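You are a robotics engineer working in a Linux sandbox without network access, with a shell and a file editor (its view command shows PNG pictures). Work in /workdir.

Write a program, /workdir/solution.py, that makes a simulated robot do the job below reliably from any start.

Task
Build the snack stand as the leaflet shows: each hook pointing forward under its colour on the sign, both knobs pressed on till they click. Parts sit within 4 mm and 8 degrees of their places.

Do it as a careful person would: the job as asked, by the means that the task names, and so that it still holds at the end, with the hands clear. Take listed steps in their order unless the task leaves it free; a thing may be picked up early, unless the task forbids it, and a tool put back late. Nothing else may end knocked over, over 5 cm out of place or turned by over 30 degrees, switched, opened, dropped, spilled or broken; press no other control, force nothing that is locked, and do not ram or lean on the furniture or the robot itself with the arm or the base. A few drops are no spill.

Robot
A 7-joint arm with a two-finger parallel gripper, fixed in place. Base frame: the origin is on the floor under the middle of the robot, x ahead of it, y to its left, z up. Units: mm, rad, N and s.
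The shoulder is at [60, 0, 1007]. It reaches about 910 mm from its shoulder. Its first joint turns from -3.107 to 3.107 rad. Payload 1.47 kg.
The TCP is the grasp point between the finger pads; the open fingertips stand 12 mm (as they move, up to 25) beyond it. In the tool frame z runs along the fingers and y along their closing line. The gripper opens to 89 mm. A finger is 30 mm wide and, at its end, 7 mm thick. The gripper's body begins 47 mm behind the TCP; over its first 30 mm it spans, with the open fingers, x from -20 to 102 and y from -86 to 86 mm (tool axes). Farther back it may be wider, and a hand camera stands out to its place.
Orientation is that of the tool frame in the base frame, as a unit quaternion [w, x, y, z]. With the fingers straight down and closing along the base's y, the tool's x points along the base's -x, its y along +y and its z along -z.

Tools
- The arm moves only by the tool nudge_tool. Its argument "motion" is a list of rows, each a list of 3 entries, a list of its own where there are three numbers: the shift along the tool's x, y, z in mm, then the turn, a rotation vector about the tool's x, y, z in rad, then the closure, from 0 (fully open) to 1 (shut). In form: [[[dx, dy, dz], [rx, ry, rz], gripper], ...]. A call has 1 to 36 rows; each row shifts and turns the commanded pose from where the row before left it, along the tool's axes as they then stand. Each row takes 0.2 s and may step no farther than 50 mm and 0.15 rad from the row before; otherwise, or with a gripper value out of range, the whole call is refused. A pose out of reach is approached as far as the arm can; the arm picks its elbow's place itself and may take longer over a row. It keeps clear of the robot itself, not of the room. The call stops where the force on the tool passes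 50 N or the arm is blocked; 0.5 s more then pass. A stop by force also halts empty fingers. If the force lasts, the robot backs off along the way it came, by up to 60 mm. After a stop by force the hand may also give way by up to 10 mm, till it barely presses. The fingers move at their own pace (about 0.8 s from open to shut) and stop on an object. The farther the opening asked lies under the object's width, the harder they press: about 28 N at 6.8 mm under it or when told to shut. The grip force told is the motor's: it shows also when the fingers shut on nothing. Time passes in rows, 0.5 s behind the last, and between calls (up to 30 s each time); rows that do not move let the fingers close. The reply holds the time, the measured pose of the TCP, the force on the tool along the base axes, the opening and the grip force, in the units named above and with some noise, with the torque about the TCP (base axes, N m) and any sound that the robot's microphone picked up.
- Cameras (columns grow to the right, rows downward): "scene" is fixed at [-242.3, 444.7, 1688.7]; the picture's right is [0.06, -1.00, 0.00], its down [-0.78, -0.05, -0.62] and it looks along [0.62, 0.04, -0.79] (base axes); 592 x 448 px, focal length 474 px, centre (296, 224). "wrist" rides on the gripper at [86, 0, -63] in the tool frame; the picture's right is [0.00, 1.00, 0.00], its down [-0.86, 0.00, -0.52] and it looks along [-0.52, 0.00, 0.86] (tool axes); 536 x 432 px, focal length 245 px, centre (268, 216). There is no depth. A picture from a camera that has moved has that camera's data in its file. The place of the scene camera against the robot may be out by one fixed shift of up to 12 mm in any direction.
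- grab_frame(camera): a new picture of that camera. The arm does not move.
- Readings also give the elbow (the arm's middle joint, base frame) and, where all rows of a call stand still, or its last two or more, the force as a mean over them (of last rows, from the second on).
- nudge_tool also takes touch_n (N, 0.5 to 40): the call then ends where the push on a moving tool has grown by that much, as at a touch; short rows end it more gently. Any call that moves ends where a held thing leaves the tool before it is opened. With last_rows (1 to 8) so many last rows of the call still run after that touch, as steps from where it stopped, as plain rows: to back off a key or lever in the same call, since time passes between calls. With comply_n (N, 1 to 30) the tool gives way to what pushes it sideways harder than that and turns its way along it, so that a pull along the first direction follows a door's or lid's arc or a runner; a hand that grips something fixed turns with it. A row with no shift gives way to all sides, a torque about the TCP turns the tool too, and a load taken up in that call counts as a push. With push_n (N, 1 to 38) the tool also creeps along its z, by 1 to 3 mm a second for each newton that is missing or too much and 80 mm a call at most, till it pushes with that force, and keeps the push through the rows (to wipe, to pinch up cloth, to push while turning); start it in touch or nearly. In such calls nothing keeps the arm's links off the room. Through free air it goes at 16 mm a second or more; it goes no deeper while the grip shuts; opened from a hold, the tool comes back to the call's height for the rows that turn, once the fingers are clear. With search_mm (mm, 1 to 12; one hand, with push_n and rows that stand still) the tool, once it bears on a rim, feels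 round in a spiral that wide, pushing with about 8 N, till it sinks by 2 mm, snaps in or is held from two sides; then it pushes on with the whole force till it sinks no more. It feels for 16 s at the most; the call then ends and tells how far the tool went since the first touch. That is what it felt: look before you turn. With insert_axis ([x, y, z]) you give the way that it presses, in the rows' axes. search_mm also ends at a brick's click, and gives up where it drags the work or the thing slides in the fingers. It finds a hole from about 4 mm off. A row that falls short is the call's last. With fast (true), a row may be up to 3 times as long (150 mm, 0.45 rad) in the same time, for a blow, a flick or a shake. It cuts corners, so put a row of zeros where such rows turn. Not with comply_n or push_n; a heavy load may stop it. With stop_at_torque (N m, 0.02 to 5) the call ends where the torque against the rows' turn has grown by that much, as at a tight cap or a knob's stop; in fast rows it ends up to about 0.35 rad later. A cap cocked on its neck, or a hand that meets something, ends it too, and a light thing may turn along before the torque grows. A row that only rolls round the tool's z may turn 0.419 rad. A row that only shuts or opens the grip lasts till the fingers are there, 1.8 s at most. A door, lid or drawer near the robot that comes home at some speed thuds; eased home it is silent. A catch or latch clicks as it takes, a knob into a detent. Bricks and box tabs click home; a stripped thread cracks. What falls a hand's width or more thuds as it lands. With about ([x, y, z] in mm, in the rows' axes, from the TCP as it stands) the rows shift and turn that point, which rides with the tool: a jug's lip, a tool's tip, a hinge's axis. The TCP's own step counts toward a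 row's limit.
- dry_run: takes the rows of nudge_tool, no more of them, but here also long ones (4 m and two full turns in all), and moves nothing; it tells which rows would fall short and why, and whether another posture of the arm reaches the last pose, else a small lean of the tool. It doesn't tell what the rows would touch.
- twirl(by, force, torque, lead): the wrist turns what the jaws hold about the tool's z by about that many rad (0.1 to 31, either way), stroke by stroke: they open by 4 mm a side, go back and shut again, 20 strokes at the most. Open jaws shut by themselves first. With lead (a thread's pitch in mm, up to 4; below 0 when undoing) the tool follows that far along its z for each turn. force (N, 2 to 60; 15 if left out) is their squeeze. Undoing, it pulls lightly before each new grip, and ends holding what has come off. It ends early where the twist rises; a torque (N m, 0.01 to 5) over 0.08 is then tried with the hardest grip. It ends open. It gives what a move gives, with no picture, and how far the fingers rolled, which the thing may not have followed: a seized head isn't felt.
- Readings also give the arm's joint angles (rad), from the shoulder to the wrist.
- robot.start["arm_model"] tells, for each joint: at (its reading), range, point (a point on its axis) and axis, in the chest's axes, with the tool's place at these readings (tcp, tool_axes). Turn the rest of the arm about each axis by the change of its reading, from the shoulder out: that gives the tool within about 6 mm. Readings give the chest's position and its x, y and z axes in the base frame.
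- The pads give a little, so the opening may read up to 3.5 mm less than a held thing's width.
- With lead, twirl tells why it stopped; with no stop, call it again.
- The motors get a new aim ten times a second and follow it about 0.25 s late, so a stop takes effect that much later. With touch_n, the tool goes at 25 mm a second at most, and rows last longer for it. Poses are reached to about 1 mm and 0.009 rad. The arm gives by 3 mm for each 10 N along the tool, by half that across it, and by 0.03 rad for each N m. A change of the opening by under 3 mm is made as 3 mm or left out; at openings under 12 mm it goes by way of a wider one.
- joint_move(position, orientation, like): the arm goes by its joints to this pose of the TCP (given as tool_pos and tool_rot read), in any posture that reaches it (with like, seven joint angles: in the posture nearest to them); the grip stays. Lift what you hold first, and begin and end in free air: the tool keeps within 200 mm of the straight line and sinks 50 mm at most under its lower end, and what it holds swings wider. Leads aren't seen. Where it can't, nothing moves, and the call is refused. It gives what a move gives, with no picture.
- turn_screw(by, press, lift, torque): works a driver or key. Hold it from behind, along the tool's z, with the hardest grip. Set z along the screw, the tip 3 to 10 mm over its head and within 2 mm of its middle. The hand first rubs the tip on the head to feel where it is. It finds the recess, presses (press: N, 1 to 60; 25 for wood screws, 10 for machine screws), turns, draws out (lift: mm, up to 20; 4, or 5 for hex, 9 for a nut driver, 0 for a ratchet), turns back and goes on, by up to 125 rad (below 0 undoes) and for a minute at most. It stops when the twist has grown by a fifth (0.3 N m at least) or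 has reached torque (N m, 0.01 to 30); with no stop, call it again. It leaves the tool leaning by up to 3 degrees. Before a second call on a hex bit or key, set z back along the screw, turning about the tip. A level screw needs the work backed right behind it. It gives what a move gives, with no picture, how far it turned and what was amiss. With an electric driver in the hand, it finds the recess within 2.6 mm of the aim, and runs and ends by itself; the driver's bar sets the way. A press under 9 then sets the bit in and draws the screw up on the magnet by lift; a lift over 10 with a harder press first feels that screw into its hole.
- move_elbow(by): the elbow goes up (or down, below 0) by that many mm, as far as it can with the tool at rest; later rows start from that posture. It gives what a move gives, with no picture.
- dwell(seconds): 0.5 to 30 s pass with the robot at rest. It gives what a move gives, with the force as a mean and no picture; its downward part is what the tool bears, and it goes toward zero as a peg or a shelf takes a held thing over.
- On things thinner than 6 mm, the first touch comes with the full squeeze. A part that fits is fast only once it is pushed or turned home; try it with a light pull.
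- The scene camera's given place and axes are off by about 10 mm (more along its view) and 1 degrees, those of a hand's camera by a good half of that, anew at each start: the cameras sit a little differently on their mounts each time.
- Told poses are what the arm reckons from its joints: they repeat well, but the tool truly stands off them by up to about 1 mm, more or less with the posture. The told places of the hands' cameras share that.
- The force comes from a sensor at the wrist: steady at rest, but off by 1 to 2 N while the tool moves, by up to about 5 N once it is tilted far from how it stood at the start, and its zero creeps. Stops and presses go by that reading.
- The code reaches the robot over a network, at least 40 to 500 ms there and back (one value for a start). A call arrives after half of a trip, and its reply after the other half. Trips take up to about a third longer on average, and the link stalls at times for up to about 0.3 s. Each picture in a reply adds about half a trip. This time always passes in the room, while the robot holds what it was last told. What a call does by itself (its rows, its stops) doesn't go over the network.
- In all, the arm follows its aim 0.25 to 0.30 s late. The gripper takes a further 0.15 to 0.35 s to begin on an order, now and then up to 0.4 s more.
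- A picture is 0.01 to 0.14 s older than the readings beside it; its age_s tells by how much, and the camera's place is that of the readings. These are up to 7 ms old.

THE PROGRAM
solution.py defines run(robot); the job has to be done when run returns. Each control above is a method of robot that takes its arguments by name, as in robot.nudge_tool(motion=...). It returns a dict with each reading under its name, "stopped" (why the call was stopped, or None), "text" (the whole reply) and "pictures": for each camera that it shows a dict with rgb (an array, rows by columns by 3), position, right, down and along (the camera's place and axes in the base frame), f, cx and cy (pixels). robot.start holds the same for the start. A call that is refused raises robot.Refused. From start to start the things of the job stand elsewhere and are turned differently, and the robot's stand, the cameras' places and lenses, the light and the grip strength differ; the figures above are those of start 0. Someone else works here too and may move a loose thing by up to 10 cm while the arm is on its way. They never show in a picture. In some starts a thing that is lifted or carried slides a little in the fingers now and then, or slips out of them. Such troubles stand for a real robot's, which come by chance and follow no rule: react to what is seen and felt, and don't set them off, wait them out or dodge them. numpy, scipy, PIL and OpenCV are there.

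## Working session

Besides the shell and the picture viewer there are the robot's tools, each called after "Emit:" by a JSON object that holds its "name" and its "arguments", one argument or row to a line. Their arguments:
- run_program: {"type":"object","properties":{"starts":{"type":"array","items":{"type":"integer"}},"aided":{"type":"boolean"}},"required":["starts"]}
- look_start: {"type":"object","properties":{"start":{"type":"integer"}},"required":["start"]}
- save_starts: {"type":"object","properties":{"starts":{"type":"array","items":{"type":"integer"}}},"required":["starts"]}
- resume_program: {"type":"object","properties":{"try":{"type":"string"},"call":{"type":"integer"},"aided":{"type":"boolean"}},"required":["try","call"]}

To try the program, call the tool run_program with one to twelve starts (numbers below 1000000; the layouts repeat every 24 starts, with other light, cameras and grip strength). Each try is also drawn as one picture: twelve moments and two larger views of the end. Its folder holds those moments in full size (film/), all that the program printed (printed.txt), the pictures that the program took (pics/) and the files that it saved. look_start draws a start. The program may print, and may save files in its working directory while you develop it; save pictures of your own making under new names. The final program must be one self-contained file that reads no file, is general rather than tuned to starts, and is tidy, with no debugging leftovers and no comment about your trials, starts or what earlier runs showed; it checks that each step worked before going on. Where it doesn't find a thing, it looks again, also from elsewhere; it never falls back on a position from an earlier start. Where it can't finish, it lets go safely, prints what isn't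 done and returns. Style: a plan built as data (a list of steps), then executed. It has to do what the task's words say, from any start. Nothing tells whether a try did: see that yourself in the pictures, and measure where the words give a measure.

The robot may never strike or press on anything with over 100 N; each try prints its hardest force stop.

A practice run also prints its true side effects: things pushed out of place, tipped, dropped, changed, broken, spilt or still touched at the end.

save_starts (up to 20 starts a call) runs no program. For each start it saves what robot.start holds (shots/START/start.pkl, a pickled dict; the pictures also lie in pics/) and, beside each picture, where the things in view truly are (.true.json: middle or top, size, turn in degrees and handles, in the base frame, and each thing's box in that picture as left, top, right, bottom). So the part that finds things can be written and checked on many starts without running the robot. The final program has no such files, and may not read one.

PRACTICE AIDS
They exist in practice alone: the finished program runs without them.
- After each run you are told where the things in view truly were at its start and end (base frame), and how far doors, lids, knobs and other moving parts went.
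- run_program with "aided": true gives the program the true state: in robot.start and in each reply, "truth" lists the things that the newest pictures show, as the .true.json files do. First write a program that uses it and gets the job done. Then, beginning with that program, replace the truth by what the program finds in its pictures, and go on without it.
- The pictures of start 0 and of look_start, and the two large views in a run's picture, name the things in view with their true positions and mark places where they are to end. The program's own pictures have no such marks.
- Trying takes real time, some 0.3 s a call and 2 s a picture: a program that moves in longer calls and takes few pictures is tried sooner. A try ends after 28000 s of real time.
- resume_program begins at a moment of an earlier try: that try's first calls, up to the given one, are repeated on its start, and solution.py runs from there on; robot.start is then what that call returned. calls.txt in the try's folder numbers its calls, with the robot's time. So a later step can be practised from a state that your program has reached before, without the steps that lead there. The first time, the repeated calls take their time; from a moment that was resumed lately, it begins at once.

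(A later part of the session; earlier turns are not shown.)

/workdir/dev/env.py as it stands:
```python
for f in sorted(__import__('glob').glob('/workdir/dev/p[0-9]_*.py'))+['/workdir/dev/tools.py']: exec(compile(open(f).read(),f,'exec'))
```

```bash
cd /workdir/dev; cat p5_plan.py
```

```text
# ---------------------------------------------------------------- the arm's reach

SHOULDER = np.array([60.0, 0.0, 1007.0])
UPPER_ARM, FOREARM, FOREARM_KINK, WRIST_OFFSET, HAND_LENGTH = 297.6, 351.1, 0.2225, 76.0, 246.8
FOREARM_HULL = Shape([Turned((0, 0, 0), [(-260, 72), (50, 72)])]).hull


def forearm_of(tools):
    """The forearm's frames with the elbow up: at the wrist, z along the forearm, x its upper side."""
    z = tools[..., :3, 2]
    hub = tools[..., :3, 3] - HAND_LENGTH * z - SHOULDER
    wrist = hub
    for _ in range(4):
        span, out = norm(wrist), unit(wrist * [1, 1, 0])
        cos = (span ** 2 + FOREARM ** 2 - UPPER_ARM ** 2) / (2 * span * FOREARM)
        pitch = (np.arcsin(wrist[..., 2] / span) - np.arccos(np.clip(cos, -1, 1)) - FOREARM_KINK)[..., None]
        along, top = np.cos(pitch) * out + np.sin(pitch) * UP, np.cos(pitch) * UP - np.sin(pitch) * out
        way = np.where(dot(z, top) > 0, -1, 1)[..., None]
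        wrist = hub - WRIST_OFFSET * unit(way * (along - dot(along, z)[..., None] * z) + 0.02 * top)
    frames = np.array(tools)
    frames[..., :3, :] = np.stack([top, np.cross(along, top), along, wrist + SHOULDER], -1)
    return frames


def strain(tools):
    """How awkward poses of the tool are for the arm: 0 is easy, inf is out of the question."""
    forearm = forearm_of(tools)
    wrist = forearm[..., :3, 3] - SHOULDER
    span = norm(wrist)
    berth = norm(np.maximum(wrist, [-np.inf, -np.inf, 0])) + 0.3 * np.minimum(wrist[..., 2], 0)
    up, aside, along = np.moveaxis((tools[..., None, :3, 2] @ forearm[..., :3, :3])[..., 0, :], -1, 0)
    twist = np.arctan2(np.abs(aside), np.abs(up) + 0.1)
    bend = np.copysign(np.arccos(np.clip(along, -1, 1)), -up)
    roll = np.arccos(np.clip(dot((tools - forearm)[..., :3, 3], tools[..., :3, 0]) / WRIST_OFFSET, -1, 1))
    raised = np.where(twist < 1, -bend, 0)
    cost = sum(np.maximum(excess, 0) ** 2 for excess in (
        (span - 590) / 50, (300 - berth) / 130, twist / 1.2, (0.5 - np.abs(bend)) / 0.7, (raised - 0.8) / 0.7,
        (roll - 1.5) / 1.4))
    return np.where((span < 644) & (berth > 150) & (raised < 1.55) & (roll < 3), cost, np.inf)


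def tilt_of(tools):
    return np.arccos(np.clip(-tools[..., 2, 2], -1, 1))


class World:
    """What the arm has to keep clear of, and poses of the tool that did not work out.

    The ground counts as a little lower: fingers may come close to it.
    """

    def __init__(self, board, foot, bodies, shunned=()):
        self.board, self.into_foot, self.shunned = board, inverse(foot) @ board, shunned
        self.things = sum((body.hull for body in bodies), FIXTURES.hull.at(board) + SOCKETS.hull.at(foot))
        slabs = Shape([SLAB, TABLE]).hull.at(board) + Shape([PLATE]).hull.at(foot)
        self.hull = self.things + slabs.at(frame(-2 * UP))

    def ground(self, points):
        """The height of the table, the board or the foot's plate at points of the board's frame."""
        return np.where(PLATE.covers(apply(self.into_foot, points)), PLATE_THICKNESS,
                        np.where(SLAB.covers(points), 0, -BOARD_THICKNESS))

    def room(self, hull, tools, far=20.0):
        """The gap that a hull in the tool frame and the forearm keep, at each of the poses."""
        return np.minimum(hull.gaps(tools, self.hull, far), FOREARM_HULL.gaps(forearm_of(tools), self.hull, far))

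    def heights(self, poses, points):
        """How high points that are carried to each of the poses stand over the ground."""
        poses = inverse(self.board) @ poses
        local = points @ poses[..., :3, :3].swapaxes(-1, -2) + poses[..., None, :3, 3]
        return local[..., 2] - self.ground(local)

    def grounded(self, shape, pose):
        """The pose straight above or below a given one in which a shape touches the ground."""
        return shifted(pose, -self.heights(pose, shape.corners).min() * UP)

    def dropped(self, shape, pose):
        """The pose straight below a given one in which a shape first meets something."""
        poses = np.linspace(pose, self.grounded(shape, pose), 150)
        return poses[np.argmax(np.r_[shape.hull.gaps(poses[:-1], self.things) < 0, True])]

    def propped(self, shape, pose):
        """A pose on the ground if it has room; else the lowest ones in which the shape leans on what is there."""
        if shape.hull.gaps(pose, self.things)[0] > -3:
            return [pose]
        found, level = [], pose[:3, :3].T[np.argsort(np.abs(pose[2, :3]))[:2]]
        for hinge in (*level, *-level):
            poses = np.array([self.grounded(shape, turned_about(pose, shape.middle, angle * hinge))
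                              for angle in np.geomspace(0.04, 1, 16)])
            found += list(poses[shape.hull.gaps(poses, self.things) > -1.5][:1])
        return sorted(found, key=lambda pose: apply(pose, shape.middle)[2])[:2]

    def bears(self, shape, pose):
        """Whether a shape at a pose roughly touches something, and does not lie deep in the ground."""
        height = self.heights(pose, shape.corners).min()
        return height > -6 and min(height, shape.hull.gaps(pose, self.things)[0]) < 6

    def clear_height(self, shape, pose, room=4.0):
        """How far a part has to rise from a pose to be clear of all else."""
        heights = np.arange(0.0, 160, 2)
        gaps = shape.hull.gaps(np.array([shifted(pose, h * UP) for h in heights]), self.hull)
        return heights[np.argmax(np.r_[gaps[:-1], room] >= room)]

    def lift(self, shape, pose):
        """How far to lift a part; from a low place, so far that it stays clear if it slides in the fingers."""
        clear = self.clear_height(shape, pose)
        return clear + STANDOFF + SAG * (clear < 60)


# ---------------------------------------------------------------- grips

APPROACH, STANDOFF, SAG, AWKWARD = 45, 10, 35, 7.0
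LEAST_ROOM, FAIR_ROOM, AMPLE_ROOM = 1.0, 3.0, 12.0
PAD_SPOTS = [((aside, 0, depth), cost + abs(aside) / 25) for aside in (0, -7, 7)
             for depth, cost in ((17, 0), (12, 0.1), (9, 0.3), (6, 0.9))] + [((-11, 0, 4), 1.6), ((11, 0, 4), 1.6)]


@dataclass(eq=False)
class Pinch:
    """A spot of a part that the pads may close on; the camera had best see one of the landmarks then.

    Room is how much wider the fingers open. In a rough pinch the part may turn as they close.
    """
    point: tuple
    across: np.ndarray
    width: float
    cost: float = 0.0
    landmarks: tuple = ()
    angles: int = 24
    room: float = 12
    rough: bool = False

    def holds(self, opening):
        return self.width * (0.6 if self.rough else 1) - 3.6 < opening < self.width + 2

    def hull(self, wider=0, back=0):
        return hand_hull(self.width, self.width + self.room + wider, back)

    def grips(self, shape):
        """Poses of the tool in the part's frame, and their costs."""
        hub = frame(self.point, turn(swing(Y, self.across)))
        ways = np.array([hub @ spin(flip) @ spin(angle, Y) for flip in around(2)
                         for angle in around(self.angles)])
        spots = np.array([frame(spot - finger_reach(self.width) * UP) for spot, _ in PAD_SPOTS])
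        grips = (ways[:, None] @ spots).reshape(-1, 4, 4)
        costs = self.cost + np.tile([cost for _, cost in PAD_SPOTS], len(ways))
        if self.landmarks:
            sights = np.array([apply(inverse(grip), self.landmarks) for grip in grips]) - LENS
            angles = np.arctan2(-sights[..., 0], sights[..., 2])
            costs += 2 * ~((angles > -0.08) & (angles < 0.68)).any(1)
        clear = hand_hull(self.width + 6, self.width + self.room, APPROACH, False).gaps(grips, shape.hull) > 2
        return grips[clear], costs[clear]


@dataclass(eq=False)
class Kind:
    """A kind of part. Ups point up as it lies; twins are the turns that leave it the same."""
    name: str
    shape: Shape
    weight: float
    balance: tuple
    pinches: list
    ups: list
    twins: np.ndarray = field(default_factory=lambda: frame()[None])

    @cached_property
    def grips(self):
        return [(pinch, *pinch.grips(self.shape)) for pinch in self.pinches]

    @cached_property
    def rests(self):
        """How it may lie on a level at height 0, with its middle over the origin."""
        return [self.shape.resting(turn(swing(unit(up), UP))) for up in self.ups]

    def laid_down(self, pose, world):
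        """The pose next to a given one in which it lies on the ground."""
        ups = np.vstack([unit(self.ups) @ twin[:3, :3].T for twin in pose @ self.twins])
        return world.grounded(self.shape, turned_about(pose, self.shape.middle, swing(ups[ups[:, 2].argmax()], UP)))

    def ways_to_lie(self, pose, world):
        """Many poses on the ground that have its middle over the same spot as a given one."""
        spot = frame(apply(pose, self.shape.middle))
        return [world.grounded(self.shape, spot @ spin(yaw) @ rest) for rest in self.rests for yaw in around(12)]


ROUND = np.array([spin(angle) for angle in around(48)])
END_FOR_END = np.array([spin(a) @ over for a in around(2)
                        for over in (frame(), frame(RAIL_HEIGHT * UP) @ spin(math.pi, X))])


def bar_pinches(*sections):
    """Pinches along a bar with a sleeve at each end, for each (height, way across, width, cost)."""
    return [Pinch((x, 0, z), across, width, cost + abs(abs(x) - 45) / 60, tuple((end, 0, z) for end in SIDES))
            for x in (-45, 45, 0, -70, 70, -98, 98) for z, across, width, cost in sections]


POSTS = Kind("post", POST, 1.2, (0, 0, 100),
             [Pinch((0, 0, 228), Y, 8), *(Pinch((0, 0, z), Y, 15.6, cost) for z, cost in ((135, 0.3), (100, 0.4), (70, 1))),
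              *(Pinch((0, 0, z), Y, width, 2, room=8, rough=True) for z, width in ((100, 15.6), (30, 15.6), (190, 8)))],
             [X], ROUND)
RAILS = Kind("rail", RAIL, 1.5, (0, 0, 11),
             bar_pinches((6, Y, 8.4, 0), (16, Y, 8.4, 0), (11, UP, RAIL_HEIGHT, 0.5)), [UP, Y], END_FOR_END)
HOOKS = Kind("hook", HOOK, 0.3, (0, -6, -13),
             [*(Pinch((x, 0, -4), Y, 19.2, abs(x) / 10) for x in (0, -5, 5)), Pinch((0, 0, -8), X, 20.8, 0.5),
              Pinch((0, 0, -22), X, 20.8, 1), Pinch((0, 0, -HOOK_HEIGHT / 2), UP, HOOK_HEIGHT, 1),
              *(Pinch((x, 0, -27), Y, 19.2, 2) for x in (-8, 8)),
              *(Pinch((0, y, -20.4), way, 2.6, 3, rough=True) for y in (-32, -60) for way in (X, UP))],
             [X, -X, -Y, (0, 0.08, 1), (0, 0.1, -1)])
SIGNS = Kind("sign", SIGN, 0.7, (0, 0, 42),
             bar_pinches((50, Y, 4.8, 0), (35, Y, 4.8, 0.2), (44, UP, 52, 0.5)), [UP, -Y, Y])
KNOBS = Kind("knob", KNOB, 0.1, (0, 0, 17),
             [*(Pinch((0, 0, 18.5), Y, 22.6, cost, angles=48, room=room) for cost, room in ((0, 12), (1.5, 7))),
              *(Pinch((0, 0, 14.5), way, abs(way) @ (0, 22, KNOB_LENGTH), cost, room=7, rough=True)
                for skew, cost in ((0, 2), (3, 2), (-3, 2), (0.5, 3), (-0.5, 3), (1.2, 3), (-1.2, 3))
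                for way in [unit((0, skew, 1))])],
             [X, UP, -UP, (1, 0, -1)], ROUND)


def handling(kind, pinch, grips, places, world, rise):
    """The tool's poses and their costs, for each grip on the part at each place and up from there."""
    tools = places @ grips[:, None]
    lever = places[:, :3, :3] @ np.subtract(kind.balance, pinch.point)
    torque = kind.weight * dot(np.cross(lever, UP), tools[..., :3, 1])
    spread = (pinch.width + pinch.room) / 2 + 7
    tips = np.array([(x, y, finger_reach(pinch.width)) for x in (-15, 15) for y in (-spread, spread)])
    left = (tilt_of(tools) < 1.7) & (world.heights(tools, tips).min(-1) > 0.5)
    costs = np.where(left, 0.4 * tilt_of(tools) ** 2 + (torque / 95) ** 4, np.inf)
    costs[left] += np.max([strain(at) for at in (tools[left], tools[left] @ frame(-APPROACH * UP),
                                                 shifted(tools[left], rise * UP))], 0)
    for tool in world.shunned:
        costs[left] += 5 * np.exp(-(distance(tool, tools[left], 400) / 200) ** 2)
    costs[costs > np.sort(costs, 1)[:, :16 if pinch.rough else 8].max(1, keepdims=True)] = np.inf
    gaps = np.full(costs.shape, np.inf)
    for height in np.linspace(0, rise, 2 + int(rise / 40)):
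        left = np.isfinite(costs) & (gaps > LEAST_ROOM)
        hand = pinch.hull(back=APPROACH * (height == 0))
        gaps[left] = np.minimum(gaps[left], world.room(hand, shifted(tools[left], height * UP), AMPLE_ROOM))
    costs += (1 - np.minimum(gaps / AMPLE_ROOM, 1)) ** 2 + AWKWARD * (gaps < FAIR_ROOM)
    return tools, np.where(gaps > LEAST_ROOM, costs, np.inf)


@dataclass
class Transfer:
    """A way to take a part from where it is to a goal."""
    cost: float = np.inf
    pinch: Pinch = None
    grip: np.ndarray = None
    take: np.ndarray = None
    goal: np.ndarray = None


def cost_of(transfer):
    return transfer.cost


def best_transfers(kind, pose, targets, world, rough=False):
    """For each target, which is a set of goals, the best transfer to one of them; lower goals are better."""
    lift = world.lift(kind.shape, pose)
    rises = [world.clear_height(kind.shape, goals[0]) + STANDOFF for goals in targets]
    best = [Transfer() for _ in targets]
    for pinch, grips, costs in kind.grips:
        if (rough or not pinch.rough) and any(costs.min(initial=np.inf) < transfer.cost for transfer in best):
            takes, taking = handling(kind, pinch, grips, pose @ kind.twins, world, lift)
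            for k, goals in enumerate(targets):
                rows = np.nonzero(costs + taking.min(1) < best[k].cost)[0]
                putting = handling(kind, pinch, grips[rows], goals, world, rises[k])[1]
                for row, put in zip(rows, putting + (goals - goals[0])[:, 2, 3] / 8):
                    cost, take = costs[row] + taking[row].min() + put.min(), takes[row, taking[row].argmin()]
                    best[k] = min(best[k], Transfer(cost, pinch, grips[row], take, goals[put.argmin()]), key=cost_of)
    return best


def best_transfer(kind, pose, goals, world):
    return best_transfers(kind, pose, [goals], world)[0]


def halts(kind, rest, world):
    """Free places on the board where a part may be put down in a rest pose."""
    spots = itertools.product((-80, -105, -55, -130), (0, 100, -100, -300, 300))
    poses = np.array([frame((x, y, 3)) @ spin(yaw) @ rest for y, x in spots for yaw in around(8)])
    flat = np.array([(world.ground(apply(pose, kind.shape.corners)) == 0).all() for pose in poses])
    poses = world.board @ poses[flat]
    gaps = kind.shape.hull.gaps(poses, world.things, 45)
    return poses[np.argsort(-gaps, kind="stable")[:min(8, (gaps > 15).sum())]]


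def best_detour(kind, pose, goals, world, later, extra=()):
    """A transfer to the halt from which the goals are easiest to reach in a later world; its cost is of both.

    Where no halt leads to the goals, it is one at which the part stands most nearly upright.
    """
    rests = [*kind.rests, kind.shape.resting((inverse(world.board) @ pose)[:3, :3])]
    targets = [*(place[None] for rest in rests for place in halts(kind, rest, world)), *extra]
    best = Transfer()
    for first in sorted(best_transfers(kind, pose, targets, world, rough=True), key=cost_of):
        if first.cost + 1 < best.cost:
            halt = first.goal
            if world.heights(halt, kind.shape.corners).min() < 10:
                halt = kind.laid_down(halt, world)
            first.cost += 1 + min(best_transfer(kind, halt, goals, later).cost, 40 - 10 * halt[2, 2])
            best = min(best, first, key=cost_of)
    return best


def pressing_pose(point, world):
    """The easiest pose, or None, in which the flat side of the shut fingers lies on a point."""
    tools = np.array([frame(point, tool_axes(bearing, math.pi / 2 - 0.03)) @ frame((15, 0, -11))
                      for bearing in around(36)])
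    costs = np.maximum(strain(tools), strain(shifted(tools, 15 * UP)))
    costs[world.room(hand_hull(0, 0), tools) < 10] = np.inf
    return tools[costs.argmin()] if np.isfinite(costs.min()) else None


# ---------------------------------------------------------------- routes and viewpoints

ROUTE_ROOM, OPEN_ROOM = 16.0, 50.0
STEEP, SLANTED = (0, 0.3), (0.6, 0.9)


def lean_and_roll(tool):
    """The tool's swing from straight down, and its camera's bearing against that of the arm."""
    lean = swing(-UP, tool[:3, 2])
    heading = bearing_of(tool[:3, 3] - SHOULDER)
    return np.r_[lean, heading + wrap(bearing_of(turn(-lean) @ tool[:3, 0]) - heading)]


def between(start, end, stride):
    """Poses from start to end; the roll goes the way that keeps the last joint in its range."""
    first, last = lean_and_roll(start), lean_and_roll(end)
    if abs(wrap(last[3] - first[3])) < 0.3:
        last[3] = first[3] + wrap(last[3] - first[3])
    way = end[:3, 3] - start[:3, 3]
    count = max(1, math.ceil(max(norm(way) / stride, norm(last - first) / 0.1)))
    shares = np.arange(1, count + 1)[:, None] / count
    angles = first + shares * (last - first)
    poses = np.tile(start, (count, 1, 1))
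    poses[:, :3, :3] = turn(angles[:, :3]) @ turn(angles[:, 3:] * UP) @ FINGERS_DOWN
    return shifted(poses, shares * way)


def ways_out(pose, board):
    """Ways up and towards the board's front from a pose: their lengths and their corners."""
    depth = apply(inverse(board), pose[:3, 3])[1]
    lanes = {0, *(max(depth - y, 0) for y in (-10, -100, -170))}
    for rise, ahead in itertools.product((0, 30, 70, 130, 210, 300), lanes):
        for first in {rise, min(rise, 15) if ahead else rise}:
            shifts = [0 * UP, first * UP, first * UP - ahead * board[:3, 1], rise * UP - ahead * board[:3, 1]]
            yield 1.2 * rise + ahead + (first < rise), [shifted(pose, by) for by in shifts]


def route(start, end, hull, world):
    """The corners of the shortest clear way, which may rise and go round by the front; or None."""
    ends, known = [(pose, world.room(hull, pose)[0] - 1) for pose in (start, end)], {}
    if ends[1][1] < -2:
        return None

    def room_along(a, b):
        """The least gap on a straight leg, where it is less than the ends of the route account for."""
        key = a.tobytes() + b.tobytes()
        if key not in known:
            poses = between(a, b, 14)
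            due = np.min([gap + 0.2 * np.maximum(distance(pose, poses) - 35, 0) for pose, gap in ends], 0)
            easy = (np.isfinite(strain(poses)) | (distance(start, poses) < 60)).all()
            gaps = world.room(hull, poses) if easy else -np.inf * np.ones(len(poses))
            known[key] = gaps[gaps < due].min(initial=np.inf)
        return known[key]

    ways = []
    for (there, out), (again, back) in itertools.product(ways_out(start, world.board), ways_out(end, world.board)):
        a, b = out[-1], back[-1]
        length = there + again + norm(a[:3, 3] - b[:3, 3])
        ways.append((length, out, [a, b], back[::-1]))
        ways += [(length + 60, out, [a, frame(p[:3, 3], q[:3, :3]), b], back[::-1]) for p, q in ((a, b), (b, a))]
    ways.sort(key=lambda way: way[0])
    for room, (_, out, across, back) in itertools.product((ROUTE_ROOM, ROUTE_ROOM / 2), ways):
        if all(room_along(a, b) > room for part in (out, back, across) for a, b in itertools.pairwise(part)):
            return [b for a, b in itertools.pairwise(out + across + back) if distance(a, b) > 0.01] or [end]
    return None


def wriggle(pose, hull, world):
    """Small steps, found by chance, from a pose out into the open; only the pose itself where none are found."""
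    random, paths, gap = np.random.default_rng(0), [[pose]], world.room(hull, pose, OPEN_ROOM)[0]
    for _ in range(2000 * (-1 < gap < OPEN_ROOM)):
        aim = pose @ frame(axes=turn(random.normal(0, 0.4, 3)))
        aim = shifted(aim, random.normal(100 * UP - 50 * world.board[:3, 1], 120))
        path = paths[distance(np.array([path[-1] for path in paths]), aim).argmin()]
        poses = between(path[-1], towards(path[-1], aim, 25), 6)
        gaps = world.room(hull, poses, OPEN_ROOM)
        if np.isfinite(strain(poses)).all() and (gaps > np.minimum(gap - 1 + distance(pose, poses) / 20, 6)).all():
            paths.append([*path, poses[-1]])
            if gaps[-1] >= OPEN_ROOM:
                return paths[-1]
    return [pose]


def winding_route(start, end, hull, world):
    """Like a route, but it may wriggle out of a tight spot and into one."""
    out, back = wriggle(start, hull, world), wriggle(end, hull, world)[::-1]
    middle = route(out[-1], back[0], hull, world)
    return middle and out[1:] + middle + back[1:]


def viewpoints(camera, target, others, hull, world, earlier, side=np.zeros(3), tilts=STEEP + SLANTED):
    """Poses of the tool that show a body well, from a side, and unlike the earlier views; best first."""
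    lens, heading = inverse(camera.tool) @ camera.pose, bearing_of(target.middle - SHOULDER)
    tools, costs, nearest = [], [], 140 + 0.8 * target.shape.radius
    for roll, tilt, high, far in itertools.product(np.linspace(-1.5, 1.5, 7), tilts, (0, 0.35), (1, 1.35, 1.8)):
        axes = tool_axes(heading + roll, tilt)
        spot = apply(lens, nearest * far * unit([0, -high, 1]))
        tools.append(frame(target.middle - axes @ spot, axes))
        sight = unit(axes @ (spot - lens[:3, 3]))
        novelty = min([norm(swing(target.middle - view.eye, sight)) for view in earlier], default=0.9)
        costs.append(math.log(far) - min(novelty, 0.9) + (novelty < 0.1) + 3 * dot(sight, side))
    tools = np.array(tools)
    costs = np.where(world.room(hull, tools, 30) > 22, costs + strain(tools), np.inf)
    order = [k for k in np.argsort(costs)[:40] if np.isfinite(costs[k])]
    for k in order:
        there = camera.carried_to(tools[k])
        points = apply(target.pose, target.shape.outline(apply(inverse(target.pose), there.eye), 0.03)[0])
        costs[k] += 3 * (1 - there.shows(points, others).mean())
    return [tools[k] for k in sorted(order, key=lambda k: costs[k])]
```

```bash
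cd /workdir/dev; cat p6_arm.py p2_parts.py; cat build.sh
```

```text
# ---------------------------------------------------------------- the arm

class Trouble(Exception):
    """A step did not go as it should."""


class FellShort(Trouble):
    """The arm could not take a pose."""


class InVain(Trouble):
    """A long effort led to nothing."""


def pose_in(reply):
    w, x, y, z = reply["tool_rot"]
    return frame(reply["tool_pos"], Rotation.from_quat([x, y, z, w]).as_matrix())


class Arm:
    """The robot's controls in terms of poses. Aim is the commanded pose, as well as it is known."""

    def __init__(self, robot):
        self.robot, self.closure, self.clicked = robot, 0.0, False
        self.mount, self.lens, self.bias = Mount(), None, frame()
        self.note(robot.start)

    def note(self, reply):
        self.reply, self.opening, self.joints = reply, reply["opening"], np.array(reply["joint angles"])
        self.aim = self.pose = pose_in(reply) @ self.bias
        self.listen(reply)

    def listen(self, reply):
        sounds = " ".join(line for line in reply["text"].splitlines() if line.startswith("heard"))
        self.clicked |= "snap" in sounds or "click" in sounds

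    def nudge(self, steps, **options):
        rows = [[step[:3, 3].tolist(), rotvec(step).tolist(), self.closure] for step in steps]
        try:
            self.note(self.robot.nudge_tool(motion=rows, **options))
        except self.robot.Refused as refusal:
            raise Trouble(str(refusal)) from refusal
        return self.reply["stopped"] or ""

    def run_rows(self, poses, **options):
        """Tells whether the rows ran to their end; only a touch that was asked for may end them early."""
        stopped = self.nudge([inverse(a) @ b for a, b in zip([self.aim, *poses], poses)], **options)
        if stopped and "as much as was asked" not in stopped:
            raise Trouble(stopped)
        if "out of reach" in self.reply["text"] or (not stopped and distance(self.pose, poses[-1]) > 20):
            raise FellShort("the arm fell short")
        if not stopped:
            self.aim = blend(poses[-1], self.pose, 0.5)
        return not stopped

    def move(self, goal, stride=30.0, **options):
        """Goes to a pose in a straight line; tells whether it got there without a touch."""
        poses = between(self.aim, goal, stride)
        return all(self.run_rows(poses[i:i + 36], **options) for i in range(0, len(poses), 36))

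    def rise(self, height, stride, **options):
        return self.move(shifted(self.aim, height * UP), stride, **options)

    def line_up(self, goal, points, tolerance=0.8):
        """Trims the tool's pose till the points (tool frame) stand over their places at the goal."""
        for _ in range(4):
            if norm((apply(self.pose, points) - apply(goal, points))[:, :2]).max() < tolerance:
                break
            self.move(goal, stride=8, touch_n=6)

    def bear_down(self, force):
        """Presses straight down with a force for a while."""
        self.nudge([frame()] * 12, push_n=force, insert_axis=(-self.pose[2, :3]).tolist())

    def change_posture(self, goal, joints):
        """Goes by the joints to a pose, in the posture nearest to the given one; tells whether it could."""
        goal = goal @ inverse(self.bias)
        x, y, z, w = Rotation.from_matrix(goal[:3, :3]).as_quat()
        try:
            self.note(self.robot.joint_move(position=goal[:3, 3].tolist(), orientation=[w, x, y, z],
                                            like=np.asarray(joints, float).tolist()))
        except self.robot.Refused:
            return False
        return not self.reply["stopped"]

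    def swing_to(self, goal):
        """Goes by the joints to a pose, and ends with the elbow up."""
        return self.change_posture(goal, [bearing_of(goal[:3, 3] - SHOULDER), -0.3, 0, 2, 0, 1.3, 0])

    def unroll(self):
        """Rolls the tool till the last joint is in the middle of its range."""
        self.run_rows([self.aim @ spin(angle) for angle in np.linspace(0, -self.joints[6], 25)])

    @property
    def twist(self):
        """How far the joints have wound away from the posture with the elbow up."""
        facing = bearing_of(forearm_of(self.pose)[:3, 3] - SHOULDER)
        return np.abs(self.joints[0:5:2] - [facing, 0, 0]).max()

    def straighten(self):
        """Brings a leaning elbow back up in small steps, with the tool nearly at rest."""
        for _ in range(3):
            if 0.35 < abs(self.joints[2]) < 1.5 and abs(self.joints[5]) > 0.25:
                step = np.clip(self.joints[2], -0.45, 0.45) * np.array([1, 0, -1, 0, 0, 0, 0])
                self.change_posture(self.pose, self.joints + step)

    def set_opening(self, opening):
        closure = float(np.clip(1 - opening / FULL_OPENING, 0, 1))
        if closure != self.closure:
            self.closure = closure
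            self.run_rows([self.aim])

    def picture(self, camera, mount):
        reply = self.robot.grab_frame(camera=camera)
        self.listen(reply)
        return View(reply["pictures"][camera], mount, self.pose, self.opening)

    def look(self):
        """A wrist picture. Its told place is finer than the tool's, so the tool's pose follows it."""
        view = self.picture("wrist", self.mount)
        if self.lens is not None:
            view.tool = view.told @ inverse(self.lens)
            change = inverse(self.pose) @ view.tool
            self.pose, self.aim, self.bias = view.tool, self.aim @ change, self.bias @ change
        return view

# ---------------------------------------------------------------- the kit
# The board's frame has its origin in the middle of its top, x to the right and y to the back.
# The foot's frame is the same as long as the foot stands where the board has it.

BOARD_HALF, BOARD_THICKNESS = np.array([440.0, 160.0]), 9.0
PLATE_THICKNESS, STAND_Y, SOCKET_TOP = 5.0, 100.0, 37.5
POST_LENGTH, POST_SHOULDER = 263.0, 160.0
RAIL_HEIGHT, SIGN_HEIGHT, KNOB_LENGTH = 22.0, 70.0, 28.0
HOOK_CROWN, HOOK_HEIGHT = 12.0, 31.0
SIDES, FIELDS = (-125.0, 125.0), (-78.0, 0.0, 78.0)

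TABLE_RIM = [(x, y, -BOARD_THICKNESS) for x, y in ((-598, 200), (-598, -188.4), (598, -188.4), (598, 200))]
POSTS_KEPT = [(230, 110, 0), (320, 110, 0)]
HOOKS_KEPT = [(210, 20, 45), (290, 20, 45), (370, 20, 45)]
SIGN_KEPT = (-295, 60, 0)

POST_SEAT = 5.5
RAIL_SEAT = POST_SEAT + POST_SHOULDER
SIGN_SEAT = RAIL_SEAT + RAIL_HEIGHT
HOOK_SEAT = SIGN_SEAT + HOOK_CROWN
KNOB_SEAT = SIGN_SEAT + SIGN_HEIGHT


def field_border(x):
    return [(x + side * 35.7, -2.3, z) for side, z in ((-1, 22), (1, 22), (1, 66), (-1, 66), (-1, 22))]


def rectangle(low, high):
    return [(a[0], b[1], 0) for a, b in ((low, low), (high, low), (high, high), (low, high), (low, low))]


def bar(low, high, height, marks=()):
    """A block between two sleeves that go over the posts."""
    return Shape([Block(low, high), *(Turned((x, 0, 0), [(0, 9.15), (height, 9.15)]) for x in SIDES)],
                 [*(ring((x, 0, z), r) for x in SIDES for z in (0, height) for r in (4.45, 6.1)), *marks])


def holders(y, gap, height):
    return [Block((x - 7, y + side * (gap + 2.5) - 2.5, 0), (x + 7, y + side * (gap + 2.5) + 2.5, height))
            for x in (-385, -205) for side in (-1, 1)]


SLAB = Block((*-BOARD_HALF, -BOARD_THICKNESS), (*BOARD_HALF, 0))
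TABLE = Block((-700, -300, -40), (700, 500, -BOARD_THICKNESS))
FIXTURES = Shape([Block((-440, 152, 0), (440, 160, 25)), Block((180, 16, 0), (400, 24, 33)),
                  *(Turned(at, [(0, 16), (30, 16)]) for at in POSTS_KEPT),
                  *holders(-70, 5, 10), *holders(60, 3, 30)],
                 rough=[Block((-700, 330, 0), (700, 500, 600))])
BOARD = Shape([SLAB, *FIXTURES.solids], [TABLE_RIM])
PLATE = Block((-144.7, -14.5, 0), (144.7, 129.3, PLATE_THICKNESS))
SOCKETS = Shape([Turned((x, STAND_Y, 0), [(PLATE_THICKNESS, 14), (SOCKET_TOP, 14)]) for x in SIDES])
FOOT = Shape([PLATE, *SOCKETS.solids], [ring((x, STAND_Y, SOCKET_TOP), r) for x in SIDES for r in (8.3, 10.1)])
SETTING = Shape(BOARD.solids + FOOT.solids, BOARD.marks + FOOT.marks)
SETTING_PLAN = Shape([], [rectangle(-BOARD_HALF, (440, 152)), *[rectangle(PLATE.low, PLATE.high)] * 2],
                     [Block(SLAB.low, SLAB.high - UP)])
LEAFLET = Shape([Block((-210, 0, 0), (210, 2, 303))], rough=[Block((-208, 3, 20), (208, 50, 298))])
LEAFLET_AT = frame((-342, 172, -8), turn(-X * 0.52))

POST = Shape([Turned((0, 0, 0), [(0, 7.8), (POST_SHOULDER, 7.8), (POST_SHOULDER, 3.9), (257, 3.9),
                                 (POST_LENGTH, 1.4)],
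                     rims=[(0, 7.8), (POST_SHOULDER, 7.8), (POST_LENGTH, 1.4)])])
RAIL = bar((-117, -4, 0), (117, 4, RAIL_HEIGHT), RAIL_HEIGHT)
HOOK = Shape([Block((-10.2, -9.6, -HOOK_CROWN), (10.2, 9.6, 0)),
              *(Block((-10.2, y, -HOOK_HEIGHT), (10.2, y + 5.1, -HOOK_CROWN)) for y in (-9.6, 4.5)),
              Turned((0, -9.6, -20.4), [(0, 1.3), (78, 1.3)], -Y, []),
              Turned((0, -87.6, -20.4), [(0, 1.3), (13.4, 1.3)], (0, -12, 6), [(13.4, 1.3)])])
SIGN = bar((-117, -2, 18), (117, 2, 69.7), SIGN_HEIGHT, map(field_border, FIELDS))
KNOB = Shape([Turned((0, 0, 0), [(0, 9.2), (11.2, 9.2), (14.2, 11.3), (23, 11.3), (KNOB_LENGTH, 7)],
                     rims=[(0, 9.2), (23, 11.3), (KNOB_LENGTH, 7)])],
             [ring((0, 0, 0), 5.5)])

# ---------------------------------------------------------------- the hand, in the tool frame

FULL_OPENING = 88.8
LENS = np.array([86.0, 0.0, -63.0])
HAND_BODY = [Block((-24, -52, -80), (24, 52, -45)), Block((-34, -50, -150), (34, 50, -80)),
             Block((-50, -19, -120), (-22, 19, -78)), Turned((0, 0, 0), [(-300, 55), (-150, 55)])]
HAND_CAMERA = [Block((74, -14, -92), (104, 14, -52)), Block((30, -6, -122), (76, 6, -78))]
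BETWEEN_PADS = Shape([Block((-13, -2, -12), (13, 2, 22))]).hull
FINGER = ((15, 7, 0, 9), (15, 13, 9, 40), (12, 24, 36, 55), (7, 48, 52, 100))


def finger_reach(opening):
    """How far the fingertips stand beyond the TCP."""
    return 25 - 13 * (opening / FULL_OPENING) ** 2


def fingers(narrow, wide):
    """Blocks round all that the fingers sweep between two openings."""
    blocks = []
    for (half_width, thickness, front, back), side in itertools.product(FINGER, (-1, 1)):
        inner, outer = sorted((side * narrow / 2, side * (wide / 2 + thickness)))
        blocks.append(Block((-half_width, inner, finger_reach(wide) - back),
                            (half_width, outer, finger_reach(narrow) - front)))
    return blocks


@cache
def hand_hull(narrow, wide, back=0, webbed=True):
    """All that the hand sweeps between two openings and as it draws back; a web fills it behind the pads."""
    camera = [Block(block.low - back * UP, block.high) for block in HAND_CAMERA]
    web = [Block((-12, -wide / 2 - 1, -45), (12, wide / 2 + 1, -12))] * webbed
    return Shape([], rough=HAND_BODY + camera + web + fingers(narrow, wide)).hull

#!/bin/bash
# build.sh [extra files]: dev build with tracing;  build.sh final: the plain program
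cd /workdir/dev
if [ "$1" = final ]; then cat p[0-9]_*.py > ../solution.py; else cat p[0-9]_*.py debug.py trace.py "$@" > ../solution.py; fi
python3 -c "exec(open('../solution.py').read())"
```

```bash
cd /workdir/dev; mkdir -p ../bak/c13; cp p*.py ../bak/c13/; ./build.sh final; wc ../solution.py; cat trace.py; cat inject.py; cat tr.sh t2.sh
```

```text
  2086  12498 101706 ../solution.py


# ---- dev tracing
_run=run
def _rel(job,p):
    d=inverse(job.board.pose)@p; return f"{d[:3,3].round(1).tolist()} {(rotvec(d)*1000).round().astype(int).tolist()}"
_names={'post':'stand post','rail':'hook rail','hook':'packet hook','sign':'snack sign','knob':'end knob'}
def _truth(job,part,pose):
    T=[t for t in (job.arm.robot.truth or []) if t['name']==_names[part.kind.name]]
    if not T or pose is None: return ''
    m=apply(pose,part.shape.middle); t=min(T,key=lambda t:norm(m-t['centre']))
    return f"| est-true {(job.board.pose[:3,:3].T@(m-t['centre'])).round(1).tolist()} true {apply(inverse(job.board.pose),t['centre']).round().tolist()} yaw {t['yaw']} tilt {t['tilt']}"
def _wrap(cls,name,after,before=None):
    f=getattr(cls,name)
    def g(self,*a,**k):
        try: before and before(self,*a,**k)
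        except Exception as e: print('   tracebug',name,e)
        r=f(self,*a,**k)
        try: after and after(self,r,*a,**k)
        except Exception as e: print('   tracebug',name,e)
        return r
    setattr(cls,name,g)
def _state(job,tag):
    _pk.dump(dict(board=job.board.pose,foot=job.foot.pose,leaflet=job.leaflet.pose,mount=job.arm.mount.pose,lens=job.arm.lens,parts=[(p.kind.name,p.pose,p.held) for p in job.parts],views=[[v.n for v in p.views] for p in job.parts],overview=[v.n for v in job.overview],tag=tag,step=getattr(job,'step',None),closure=job.arm.closure,filled=[s.filled for s in job.seats],hues=[s.hue for s in job.seats]),open(f's{job.arm.robot.n:03d}_{tag}.pkl','wb'))
_wrap(Arm,'look',lambda a,v:setattr(v,'n',a.robot.n))
_wrap(Job,'find_board',lambda j,r,v,*a:print('BOARD',j.board.pose[:3,3],'yaw %.4f'%bearing_of(j.board.pose[:3,0]),'support %.2f'%support(v,Body(SETTING,j.board.pose))[0]))
_wrap(Job,'calibrate',lambda j,r,v,*a:print('CAL',j.board.pose[:3,3],'yaw %.4f'%bearing_of(j.board.pose[:3,0]),'mount',j.arm.mount.pose[:3,3],rotvec(j.arm.mount.pose)*1000,'support %.2f'%r))
_wrap(Job,'survey',lambda j,r:(print('LEAFLET',_rel(j,j.leaflet.pose),'lens',j.arm.lens[:3,3]),_state(j,'survey')))
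_wrap(Job,'identify',lambda j,r,p,*a:(print('IDENT',p.kind.name,r,_rel(j,p.pose),[round(float(support([v],p,j.others(p))[0]),2) for v in p.views],_truth(j,p,p.pose)),_state(j,'ident')))
_wrap(Job,'refit',lambda j,r,p,v,*a:print('      refit',getattr(getattr(p,'kind',0),'name','trial'),'%.2f/%d'%r,_rel(j,p.pose)))
_wrap(Job,'refit_held',lambda j,r,p:(print('HELD',p.kind.name,'off %.1f'%r[1],'vs grip',(p.pose@j.grasp.grip)[:3,3],rotvec(p.pose@j.grasp.grip)*1000,'%.2f/%d'%support([r[0]],p,j.others(p)),_truth(j,p,r[0].tool@p.pose)),_state(j,'held')))
_wrap(Job,'misplacement',lambda j,r,over,v:over and print('MISPLACED',[(j.board.pose[:3,:3].T@(apply(r@j.place(s),q)-apply(j.place(s),q)))[:2].round(1).tolist() for s,q in over]))
_wrap(Job,'lower',lambda j,r,p,g,rise:print('LOWERED left %.1f of %.0f'%(r,rise),_rel(j,j.arm.pose@p.pose)))
_wrap(Job,'pick',None,lambda j,p,t:print('PICK',p.kind.name,'cost %.1f'%t.cost,t.pinch.point,'spot',apply(inverse(t.grip),t.pinch.point).round().tolist(),'tilt %.2f -> %.2f'%(tilt_of(t.take),tilt_of(t.goal@t.grip)),'goal',_rel(j,t.goal)))
_wrap(Job,'find_leaflet',lambda j,r,v:print('LEAFLET',_rel(j,j.leaflet.pose),support(v,j.leaflet,[j.board])))
_wrap(Job,'follow',lambda j,r,b,*a:r and print('FOLLOWED','foot' if b is j.foot else 'board',b.pose[:3,3],_rel(j,j.foot.pose)))
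_wrap(Job,'go_home',None,lambda j:print('HOME twist %.1f'%j.arm.twist))
_tint=tint_of
def tint_of(*a):
    r=_tint(*a); print('      tint',r); return r
_wrap(Job,'read',lambda j,r,p,s:print('HUES read',np.round(r,2),_rel(j,p.pose)))
_wrap(Job,'spotted',lambda j,r,p:print('IDENT spotted',p.kind.name,[(_rel(j,q),_truth(j,p,q)) for q in r]))
_wrap(Job,'leanings',lambda j,r,p,*a:print('      leanings',len(r)))
_wrap(Job,'read_sign',lambda j,r:print('HUES',[s.hue and round(s.hue,2) for s in j.seats]))
_mk=make_plan
def make_plan(seats):
    plan=_mk(seats)
    for st in plan:
        def act(job,*a,st=st,f=st.act):
            job.step=st.what; print('=====',st.what,'call',job.arm.robot.n,'cpu %.0f'%_time.process_time())
            if job.arm.lens is not None: _state(job,'step')
            return f(job,*a)
        st.act=act
    return plan
_print=print
def print(*a,**k):
    with open('trace.txt','a') as f: _print(*a,file=f)
    if a and not str(a[0]).startswith((' ','BOARD','CAL','LEAF','IDENT','HELD','MISPL','LOWER','PICK','HUE','HOME','=====')): _print(*a)
def run(robot):
    try: _run(Spy(robot))
    except Exception:
        import traceback; print(traceback.format_exc())

# ---- dev only: lets go of parts in mid-carry, to practise the recovery
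_INJ=dict(kinds={'post':.5,'rail':1,'hook':.5,'sign':1,'knob':.6},salt=1)
_inj=dict(left=None,seen=set(),rng=None,width=0)
def _armed(job,r,part,t):
    if _inj['rng'] is None: _inj['rng']=np.random.default_rng(int(abs(job.board.pose[0,3])*1000)+_INJ['salt'])
    _inj['left']=None
    if id(part) not in _inj['seen']:
        _inj['seen'].add(id(part))
        if _inj['rng'].random()<_INJ['kinds'].get(part.kind.name,0):
            way=norm((t.goal@t.grip-t.take)[:3,3])/30
            _inj['left']=int(_inj['rng'].random()*(way+2)); _inj['width']=t.pinch.width
_wrap(Job,'pick',_armed)
_wrap(Job,'let_go',None,lambda *a:_inj.update(left=None))
_rr=Arm.run_rows
def _run_rows(arm,poses,**o):
    k=_inj['left']
    if k is None or o: return _rr(arm,poses,**o)
    if k>=len(poses):
        _inj['left']=k-len(poses); return _rr(arm,poses,**o)
    _inj['left']=None; poses=list(poses[:k+3]); poses+=[poses[-1]]*(k+5-len(poses))
    steps=[inverse(a)@b for a,b in zip([arm.aim,*poses],poses)]
    rows=[[s[:3,3].tolist(),rotvec(s).tolist(),1.0 if i<k else 1-(_inj['width']+30)/FULL_OPENING] for i,s in enumerate(steps)][-36:]
    arm.note(arm.robot.nudge_tool(motion=rows)); arm.closure=0.5; arm.set_opening(0)
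    raise Trouble('INJECTED drop')
Arm.run_rows=_run_rows
#!/bin/bash
# tr.sh run pattern n : trace lines from the first match of pattern on, compact
grep -v "refit\|picture" /workdir/runs/$1/trace.txt | sed -n "/$2/,\$p" | head -${3:-40} | sed -e 's/ M=\[[^]]*\]//' -e "s/{'touch_n': \([0-9.]*\)}/T\1/" -e 's/, /,/g' -e 's/  */ /g' | cut -c1-${4:-210}
#!/bin/bash
/workdir/dev/tr.sh "$1" "$2" ${3:-20} 400 | sed -e 's/ q=\[[^]]*\]//; s/ ez=[0-9]*//; s/ t=[0-9.]*//' | cut -c1-${4:-170}
```

Emit:
{"name": "run_program", "arguments": {
  "starts": [64,65]
}}

```text
start 64: the program ran to its end; ended at 976 s after 428 calls; force stops 0; side effects: none; picture: runs/034_start64/film.png
truly, at the start (base frame, mm): stand post middle [597.0, 315.0, 880.0], turned -45.0 degrees; stand post middle [661.0, 251.0, 880.0], turned -45.0 degrees; packet hook middle [600.0, 120.0, 778.0], turned -45.0 degrees; packet hook middle [487.0, 233.0, 778.0], turned -45.0 degrees; packet hook middle [544.0, 176.0, 778.0], turned -45.0 degrees; hook rail middle [90.0, 617.0, 760.0], turned -55.0 degrees; snack sign middle [191.0, 651.0, 784.0], turned -45.0 degrees; end knob middle [215.0, 391.0, 760.0], turned -70.0 degrees; end knob middle [372.0, 210.0, 760.0], turned 70.0 degrees; grey work board middle [357.0, 400.0, 761.0], turned -45.0 degrees
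truly, at the end (base frame, mm): stand post middle [339.0, 559.0, 886.0], turned -17.0 degrees; stand post middle [516.0, 382.0, 886.0], turned -28.0 degrees; packet hook middle [340.0, 494.0, 932.0], turned -45.0 degrees; packet hook middle [395.0, 440.0, 933.0], turned -45.0 degrees; packet hook middle [451.0, 383.0, 932.0], turned -45.0 degrees; hook rail middle [428.0, 471.0, 926.0], turned -45.0 degrees; snack sign middle [428.0, 471.0, 972.0], turned -45.0 degrees; end knob middle [516.0, 382.0, 1022.0], turned -131.0 degrees; end knob middle [339.0, 559.0, 1022.0], turned -131.0 degrees; grey work board middle [357.0, 400.0, 761.0], turned -45.0 degrees; stand foot middle [398.0, 440.0, 768.0], turned -45.0 degrees
truly, parts that move: left curtain slides from 0 (shut) to 806 (open) mm: 644.6 at the start, 644.6 to 644.6 on the way, 644.6 at the end
the stand is built

start 65: the program ran to its end; ended at 972 s after 496 calls; force stops 0; side effects: none; picture: runs/034_start65/film.png
truly, at the start (base frame, mm): stand post middle [597.0, 315.0, 880.0], turned -45.0 degrees; stand post middle [661.0, 251.0, 880.0], turned -45.0 degrees; packet hook middle [600.0, 120.0, 778.0], turned -45.0 degrees; packet hook middle [487.0, 233.0, 778.0], turned -45.0 degrees; packet hook middle [544.0, 176.0, 778.0], turned -45.0 degrees; hook rail middle [5.0, 558.0, 760.0], turned -35.0 degrees; snack sign middle [191.0, 651.0, 784.0], turned -45.0 degrees; end knob middle [358.0, 195.0, 760.0], turned -169.0 degrees; end knob middle [424.0, 586.0, 751.0], turned 27.0 degrees
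truly, at the end (base frame, mm): stand post middle [339.0, 559.0, 886.0], turned -8.0 degrees; stand post middle [516.0, 382.0, 886.0], turned -29.0 degrees; packet hook middle [339.0, 493.0, 931.0], turned -45.0 degrees; packet hook middle [394.0, 438.0, 932.0], turned -45.0 degrees; packet hook middle [450.0, 382.0, 931.0], turned -45.0 degrees; hook rail middle [427.0, 470.0, 926.0], turned -45.0 degrees; snack sign middle [428.0, 471.0, 972.0], turned -45.0 degrees; end knob middle [339.0, 559.0, 1022.0], turned -153.0 degrees; end knob middle [516.0, 382.0, 1022.0], turned -139.0 degrees; grey work board middle [357.0, 400.0, 761.0], turned -45.0 degrees; stand foot middle [398.0, 440.0, 768.0], turned -45.0 degrees
truly, parts that move: left curtain slides from 0 (shut) to 806 (open) mm: 644.6 at the start, 644.6 to 644.6 on the way, 644.6 at the end
the stand is built
```

View /workdir/runs/034_start64/film.png

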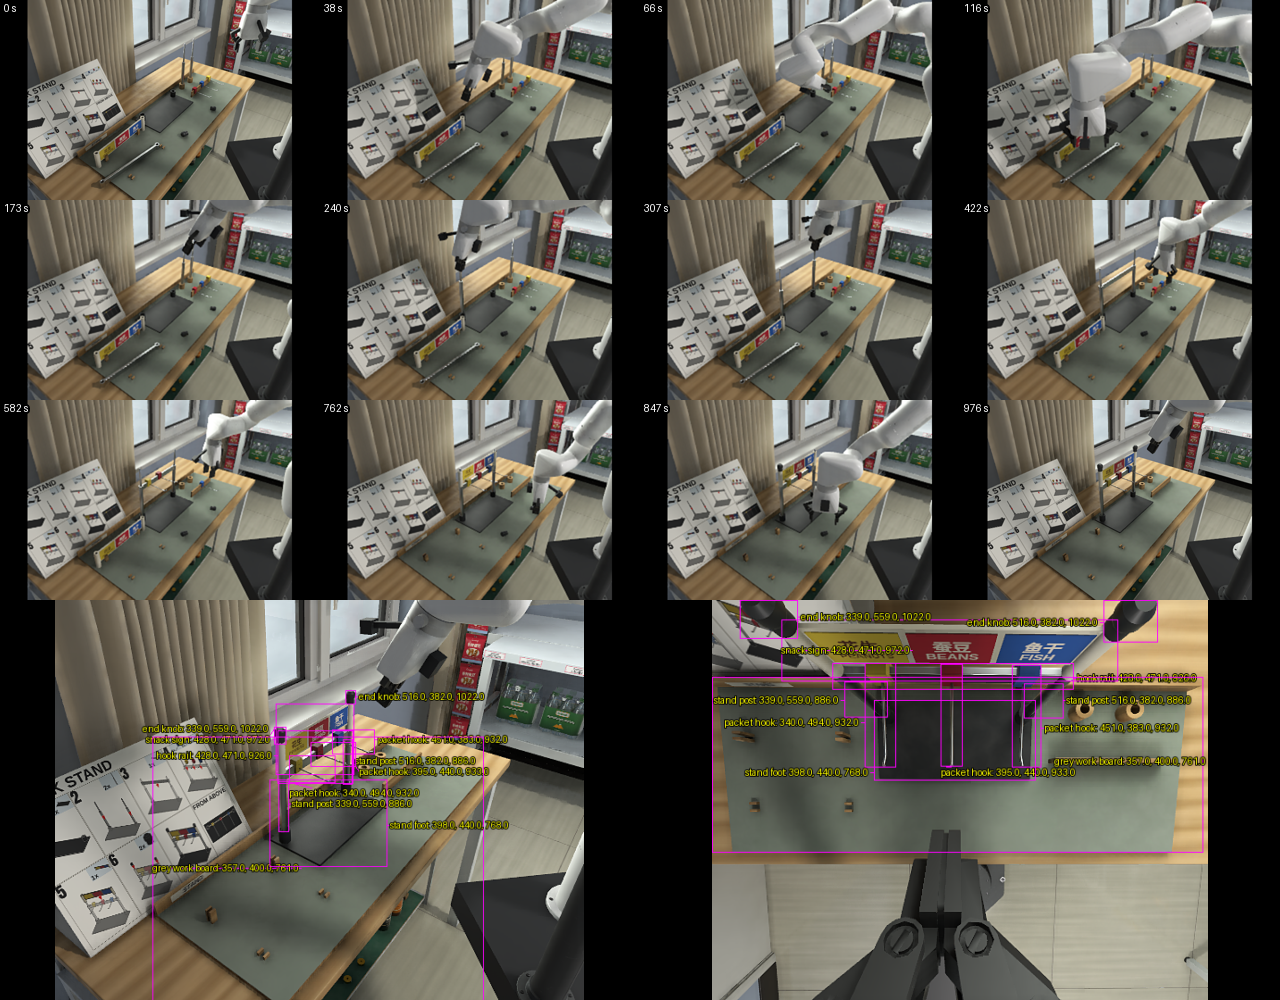

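```bash
cd /workdir/dev; cat t_detour.py; cat vstate.py; ./t2.sh 033_start63 "INJECTED" 60 190 | grep -v "^ *#" | head -50
```

```text
exec(open('/workdir/dev/t_lean.py').read().split("if __name__")[0])
for a in sys.argv[1:]:
    f,k=a.split('|'); s=load_state(glob.glob('/workdir/runs/'+f+'*.pkl')[0]); job=job_of(s); seat=job.seats[int(k)]; part=seat.part
    world,goals=job.world(part),job.goals(seat); t=time.time()
    tr=best_transfer(part.kind,part.pose,goals,world); d=best_detour(part.kind,part.pose,goals,world,world,[goals@spin(math.pi)])
    rel=lambda p:(apply(inverse(s.board.pose)@p,part.shape.middle).round().tolist(),(inverse(s.board.pose)@p)[:3,2].round(2).tolist())
    print(a,rel(part.pose),'direct %.1f detour %.1f'%(tr.cost,d.cost),d.goal is not None and (rel(d.goal),d.pinch.point,d.pinch.rough),'%.0f s'%(time.time()-t))
exec(open('/workdir/dev/env.py').read())
ims=[]
for f in sys.argv[2:]:
    s=load_state(glob.glob(f'/workdir/runs/{f}*.pkl')[0]); k=int(sys.argv[1]); p=s.parts[k]
    for n in s.raw['views'][k][-2:]:
        v=s.view(n); ims.append(label(draw(v,[p],s.others(p),scale=1),f'{f} {n}'))
sheet(ims,3)
fit the left post: INJECTED drop
HOME twist 0.4
 leanings 4
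IDENT spotted post [('[-29.5,3.1,9.8] [798,-1400,-765]','| est-true [-0.0,0.1,-2.4] true [-161.0,-1.0,14.0] yaw 47.0 tilt 90')]
 leanings 2
IDENT post True [-29.9,2.6,12.8] [831,-1400,-797] [0.48,0.41] | est-true [-0.5,0.3,-0.9] true [-161.0,-1.0,14.0] yaw 47.0 tilt 90
===== fit the left post call 99 cpu 37
IDENT post True [-30.5,2.5,12.9] [830,-1401,-798] [0.4,0.54] | est-true [-1.1,0.4,-0.8] true [-161.0,-1.0,14.0] yaw 47.0 tilt 90
PICK post cost 3.3 (0,0,135) spot [11.0,0.0,21.0] tilt 0.58 -> 1.05 goal [-125.0,100.0,5.5] [0,0,-1309]
HELD post off 2.3 vs grip [ 0.03 -0.42 -1.58] [-3.22 5.48 -5.43] 0.64/40 | est-true [-0.4,0.1,0.5] true [-126.0,49.0,184.0] yaw -27.0 tilt 0
HELD post off 1.3 vs grip [ 0.7 -0.52 -2.37] [-2.86 6.87 -4.31] 0.71/44 | est-true [-0.4,-1.1,1.9] true [-124.0,101.0,184.0] yaw -27.0 tilt 0
LOWERED left 1.5 of 38 [-125.3,100.5,7.0] [-1,0,-1311]
HOME twist 2.5
IDENT post True [-125.2,100.1,5.8] [2,5,-1319] [0.49,0.39] | est-true [-0.7,0.0,0.6] true [-124.0,100.0,137.0] yaw -26.0 tilt 0
HOME twist 0.1
===== fit the right post call 134 cpu 40
IDENT post True [319.4,110.2,0.2] [1,0,0] [0.54,0.58] | est-true [-0.5,0.2,1.1] true [320.0,110.0,131.0] yaw -45.0 tilt 0
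PICK post cost 0.1 (0,0,228) spot [0.0,0.0,8.0] tilt 0.26 -> 0.26 goal [125.0,100.0,5.5] [0,0,-1702]
```

```bash
cd /workdir/dev; export OMP_NUM_THREADS=1; ./t2.sh 033_start63 "fit the rail: INJECTED" 60 190 | grep -v "^ *#" | head -24; ls ../runs/033_start63/*.pkl | tail -12
```

```text
fit the rail: INJECTED drop
HOME twist 0.1
 leanings 2
IDENT spotted rail [('[-215.4,-73.5,13.5] [1137,-2060,-1263]','| est-true [-1.9,-0.6,-1.4] true [-222.0,-67.0,10.0] yaw 12.0 tilt 66')]
 leanings 10
IDENT rail True [-230.3,-61.6,4.3] [1105,573,893] [0.42,0.66] | est-true [-0.1,0.3,-1.4] true [-222.0,-67.0,10.0] yaw 12.0 tilt 66
===== fit the rail call 233 cpu 63
IDENT rail True [-229.9,-62.1,3.8] [1084,564,895] [0.4,0.63] | est-true [0.1,-0.2,-1.6] true [-222.0,-67.0,10.0] yaw 12.0 tilt 66
fit the rail: no grip on the rail
HOME twist 0.0
===== fit the rail call 240 cpu 71
IDENT rail True [-230.4,-61.7,4.1] [1110,570,893] [0.59,0.48] | est-true [-0.2,0.1,-1.6] true [-222.0,-67.0,10.0] yaw 12.0 tilt 66
fit the rail: no grip on the rail
HOME twist 0.3
===== fit the rail call 246 cpu 77
IDENT rail True [-230.2,-61.7,3.8] [1118,574,892] [0.41,0.58] | est-true [-0.0,0.1,-2.0] true [-222.0,-67.0,10.0] yaw 12.0 tilt 66
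fit the rail: no grip on the rail
HOME twist 0.3
===== fit the rail call 253 cpu 85
IDENT rail True [-229.8,-62.0,4.0] [1079,559,899] [0.41,0.55] | est-true [0.2,-0.1,-1.4] true [-222.0,-67.0,10.0] yaw 12.0 tilt 66
fit the rail: no grip on the rail
HOME twist 0.4
===== fit the rail call 261 cpu 92
IDENT rail True [-230.3,-61.8,4.1] [1111,574,891] [0.44,0.63] | est-true [-0.1,-0.0,-1.7] true [-222.0,-67.0,10.0] yaw 12.0 tilt 66
../runs/033_start63/s233_step.pkl
../runs/033_start63/s238_ident.pkl
../runs/033_start63/s240_step.pkl
../runs/033_start63/s244_ident.pkl
../runs/033_start63/s246_step.pkl
../runs/033_start63/s251_ident.pkl
../runs/033_start63/s253_step.pkl
../runs/033_start63/s258_ident.pkl
../runs/033_start63/s261_step.pkl
../runs/033_start63/s265_ident.pkl
../runs/033_start63/s268_step.pkl
../runs/033_start63/s272_ident.pkl
```

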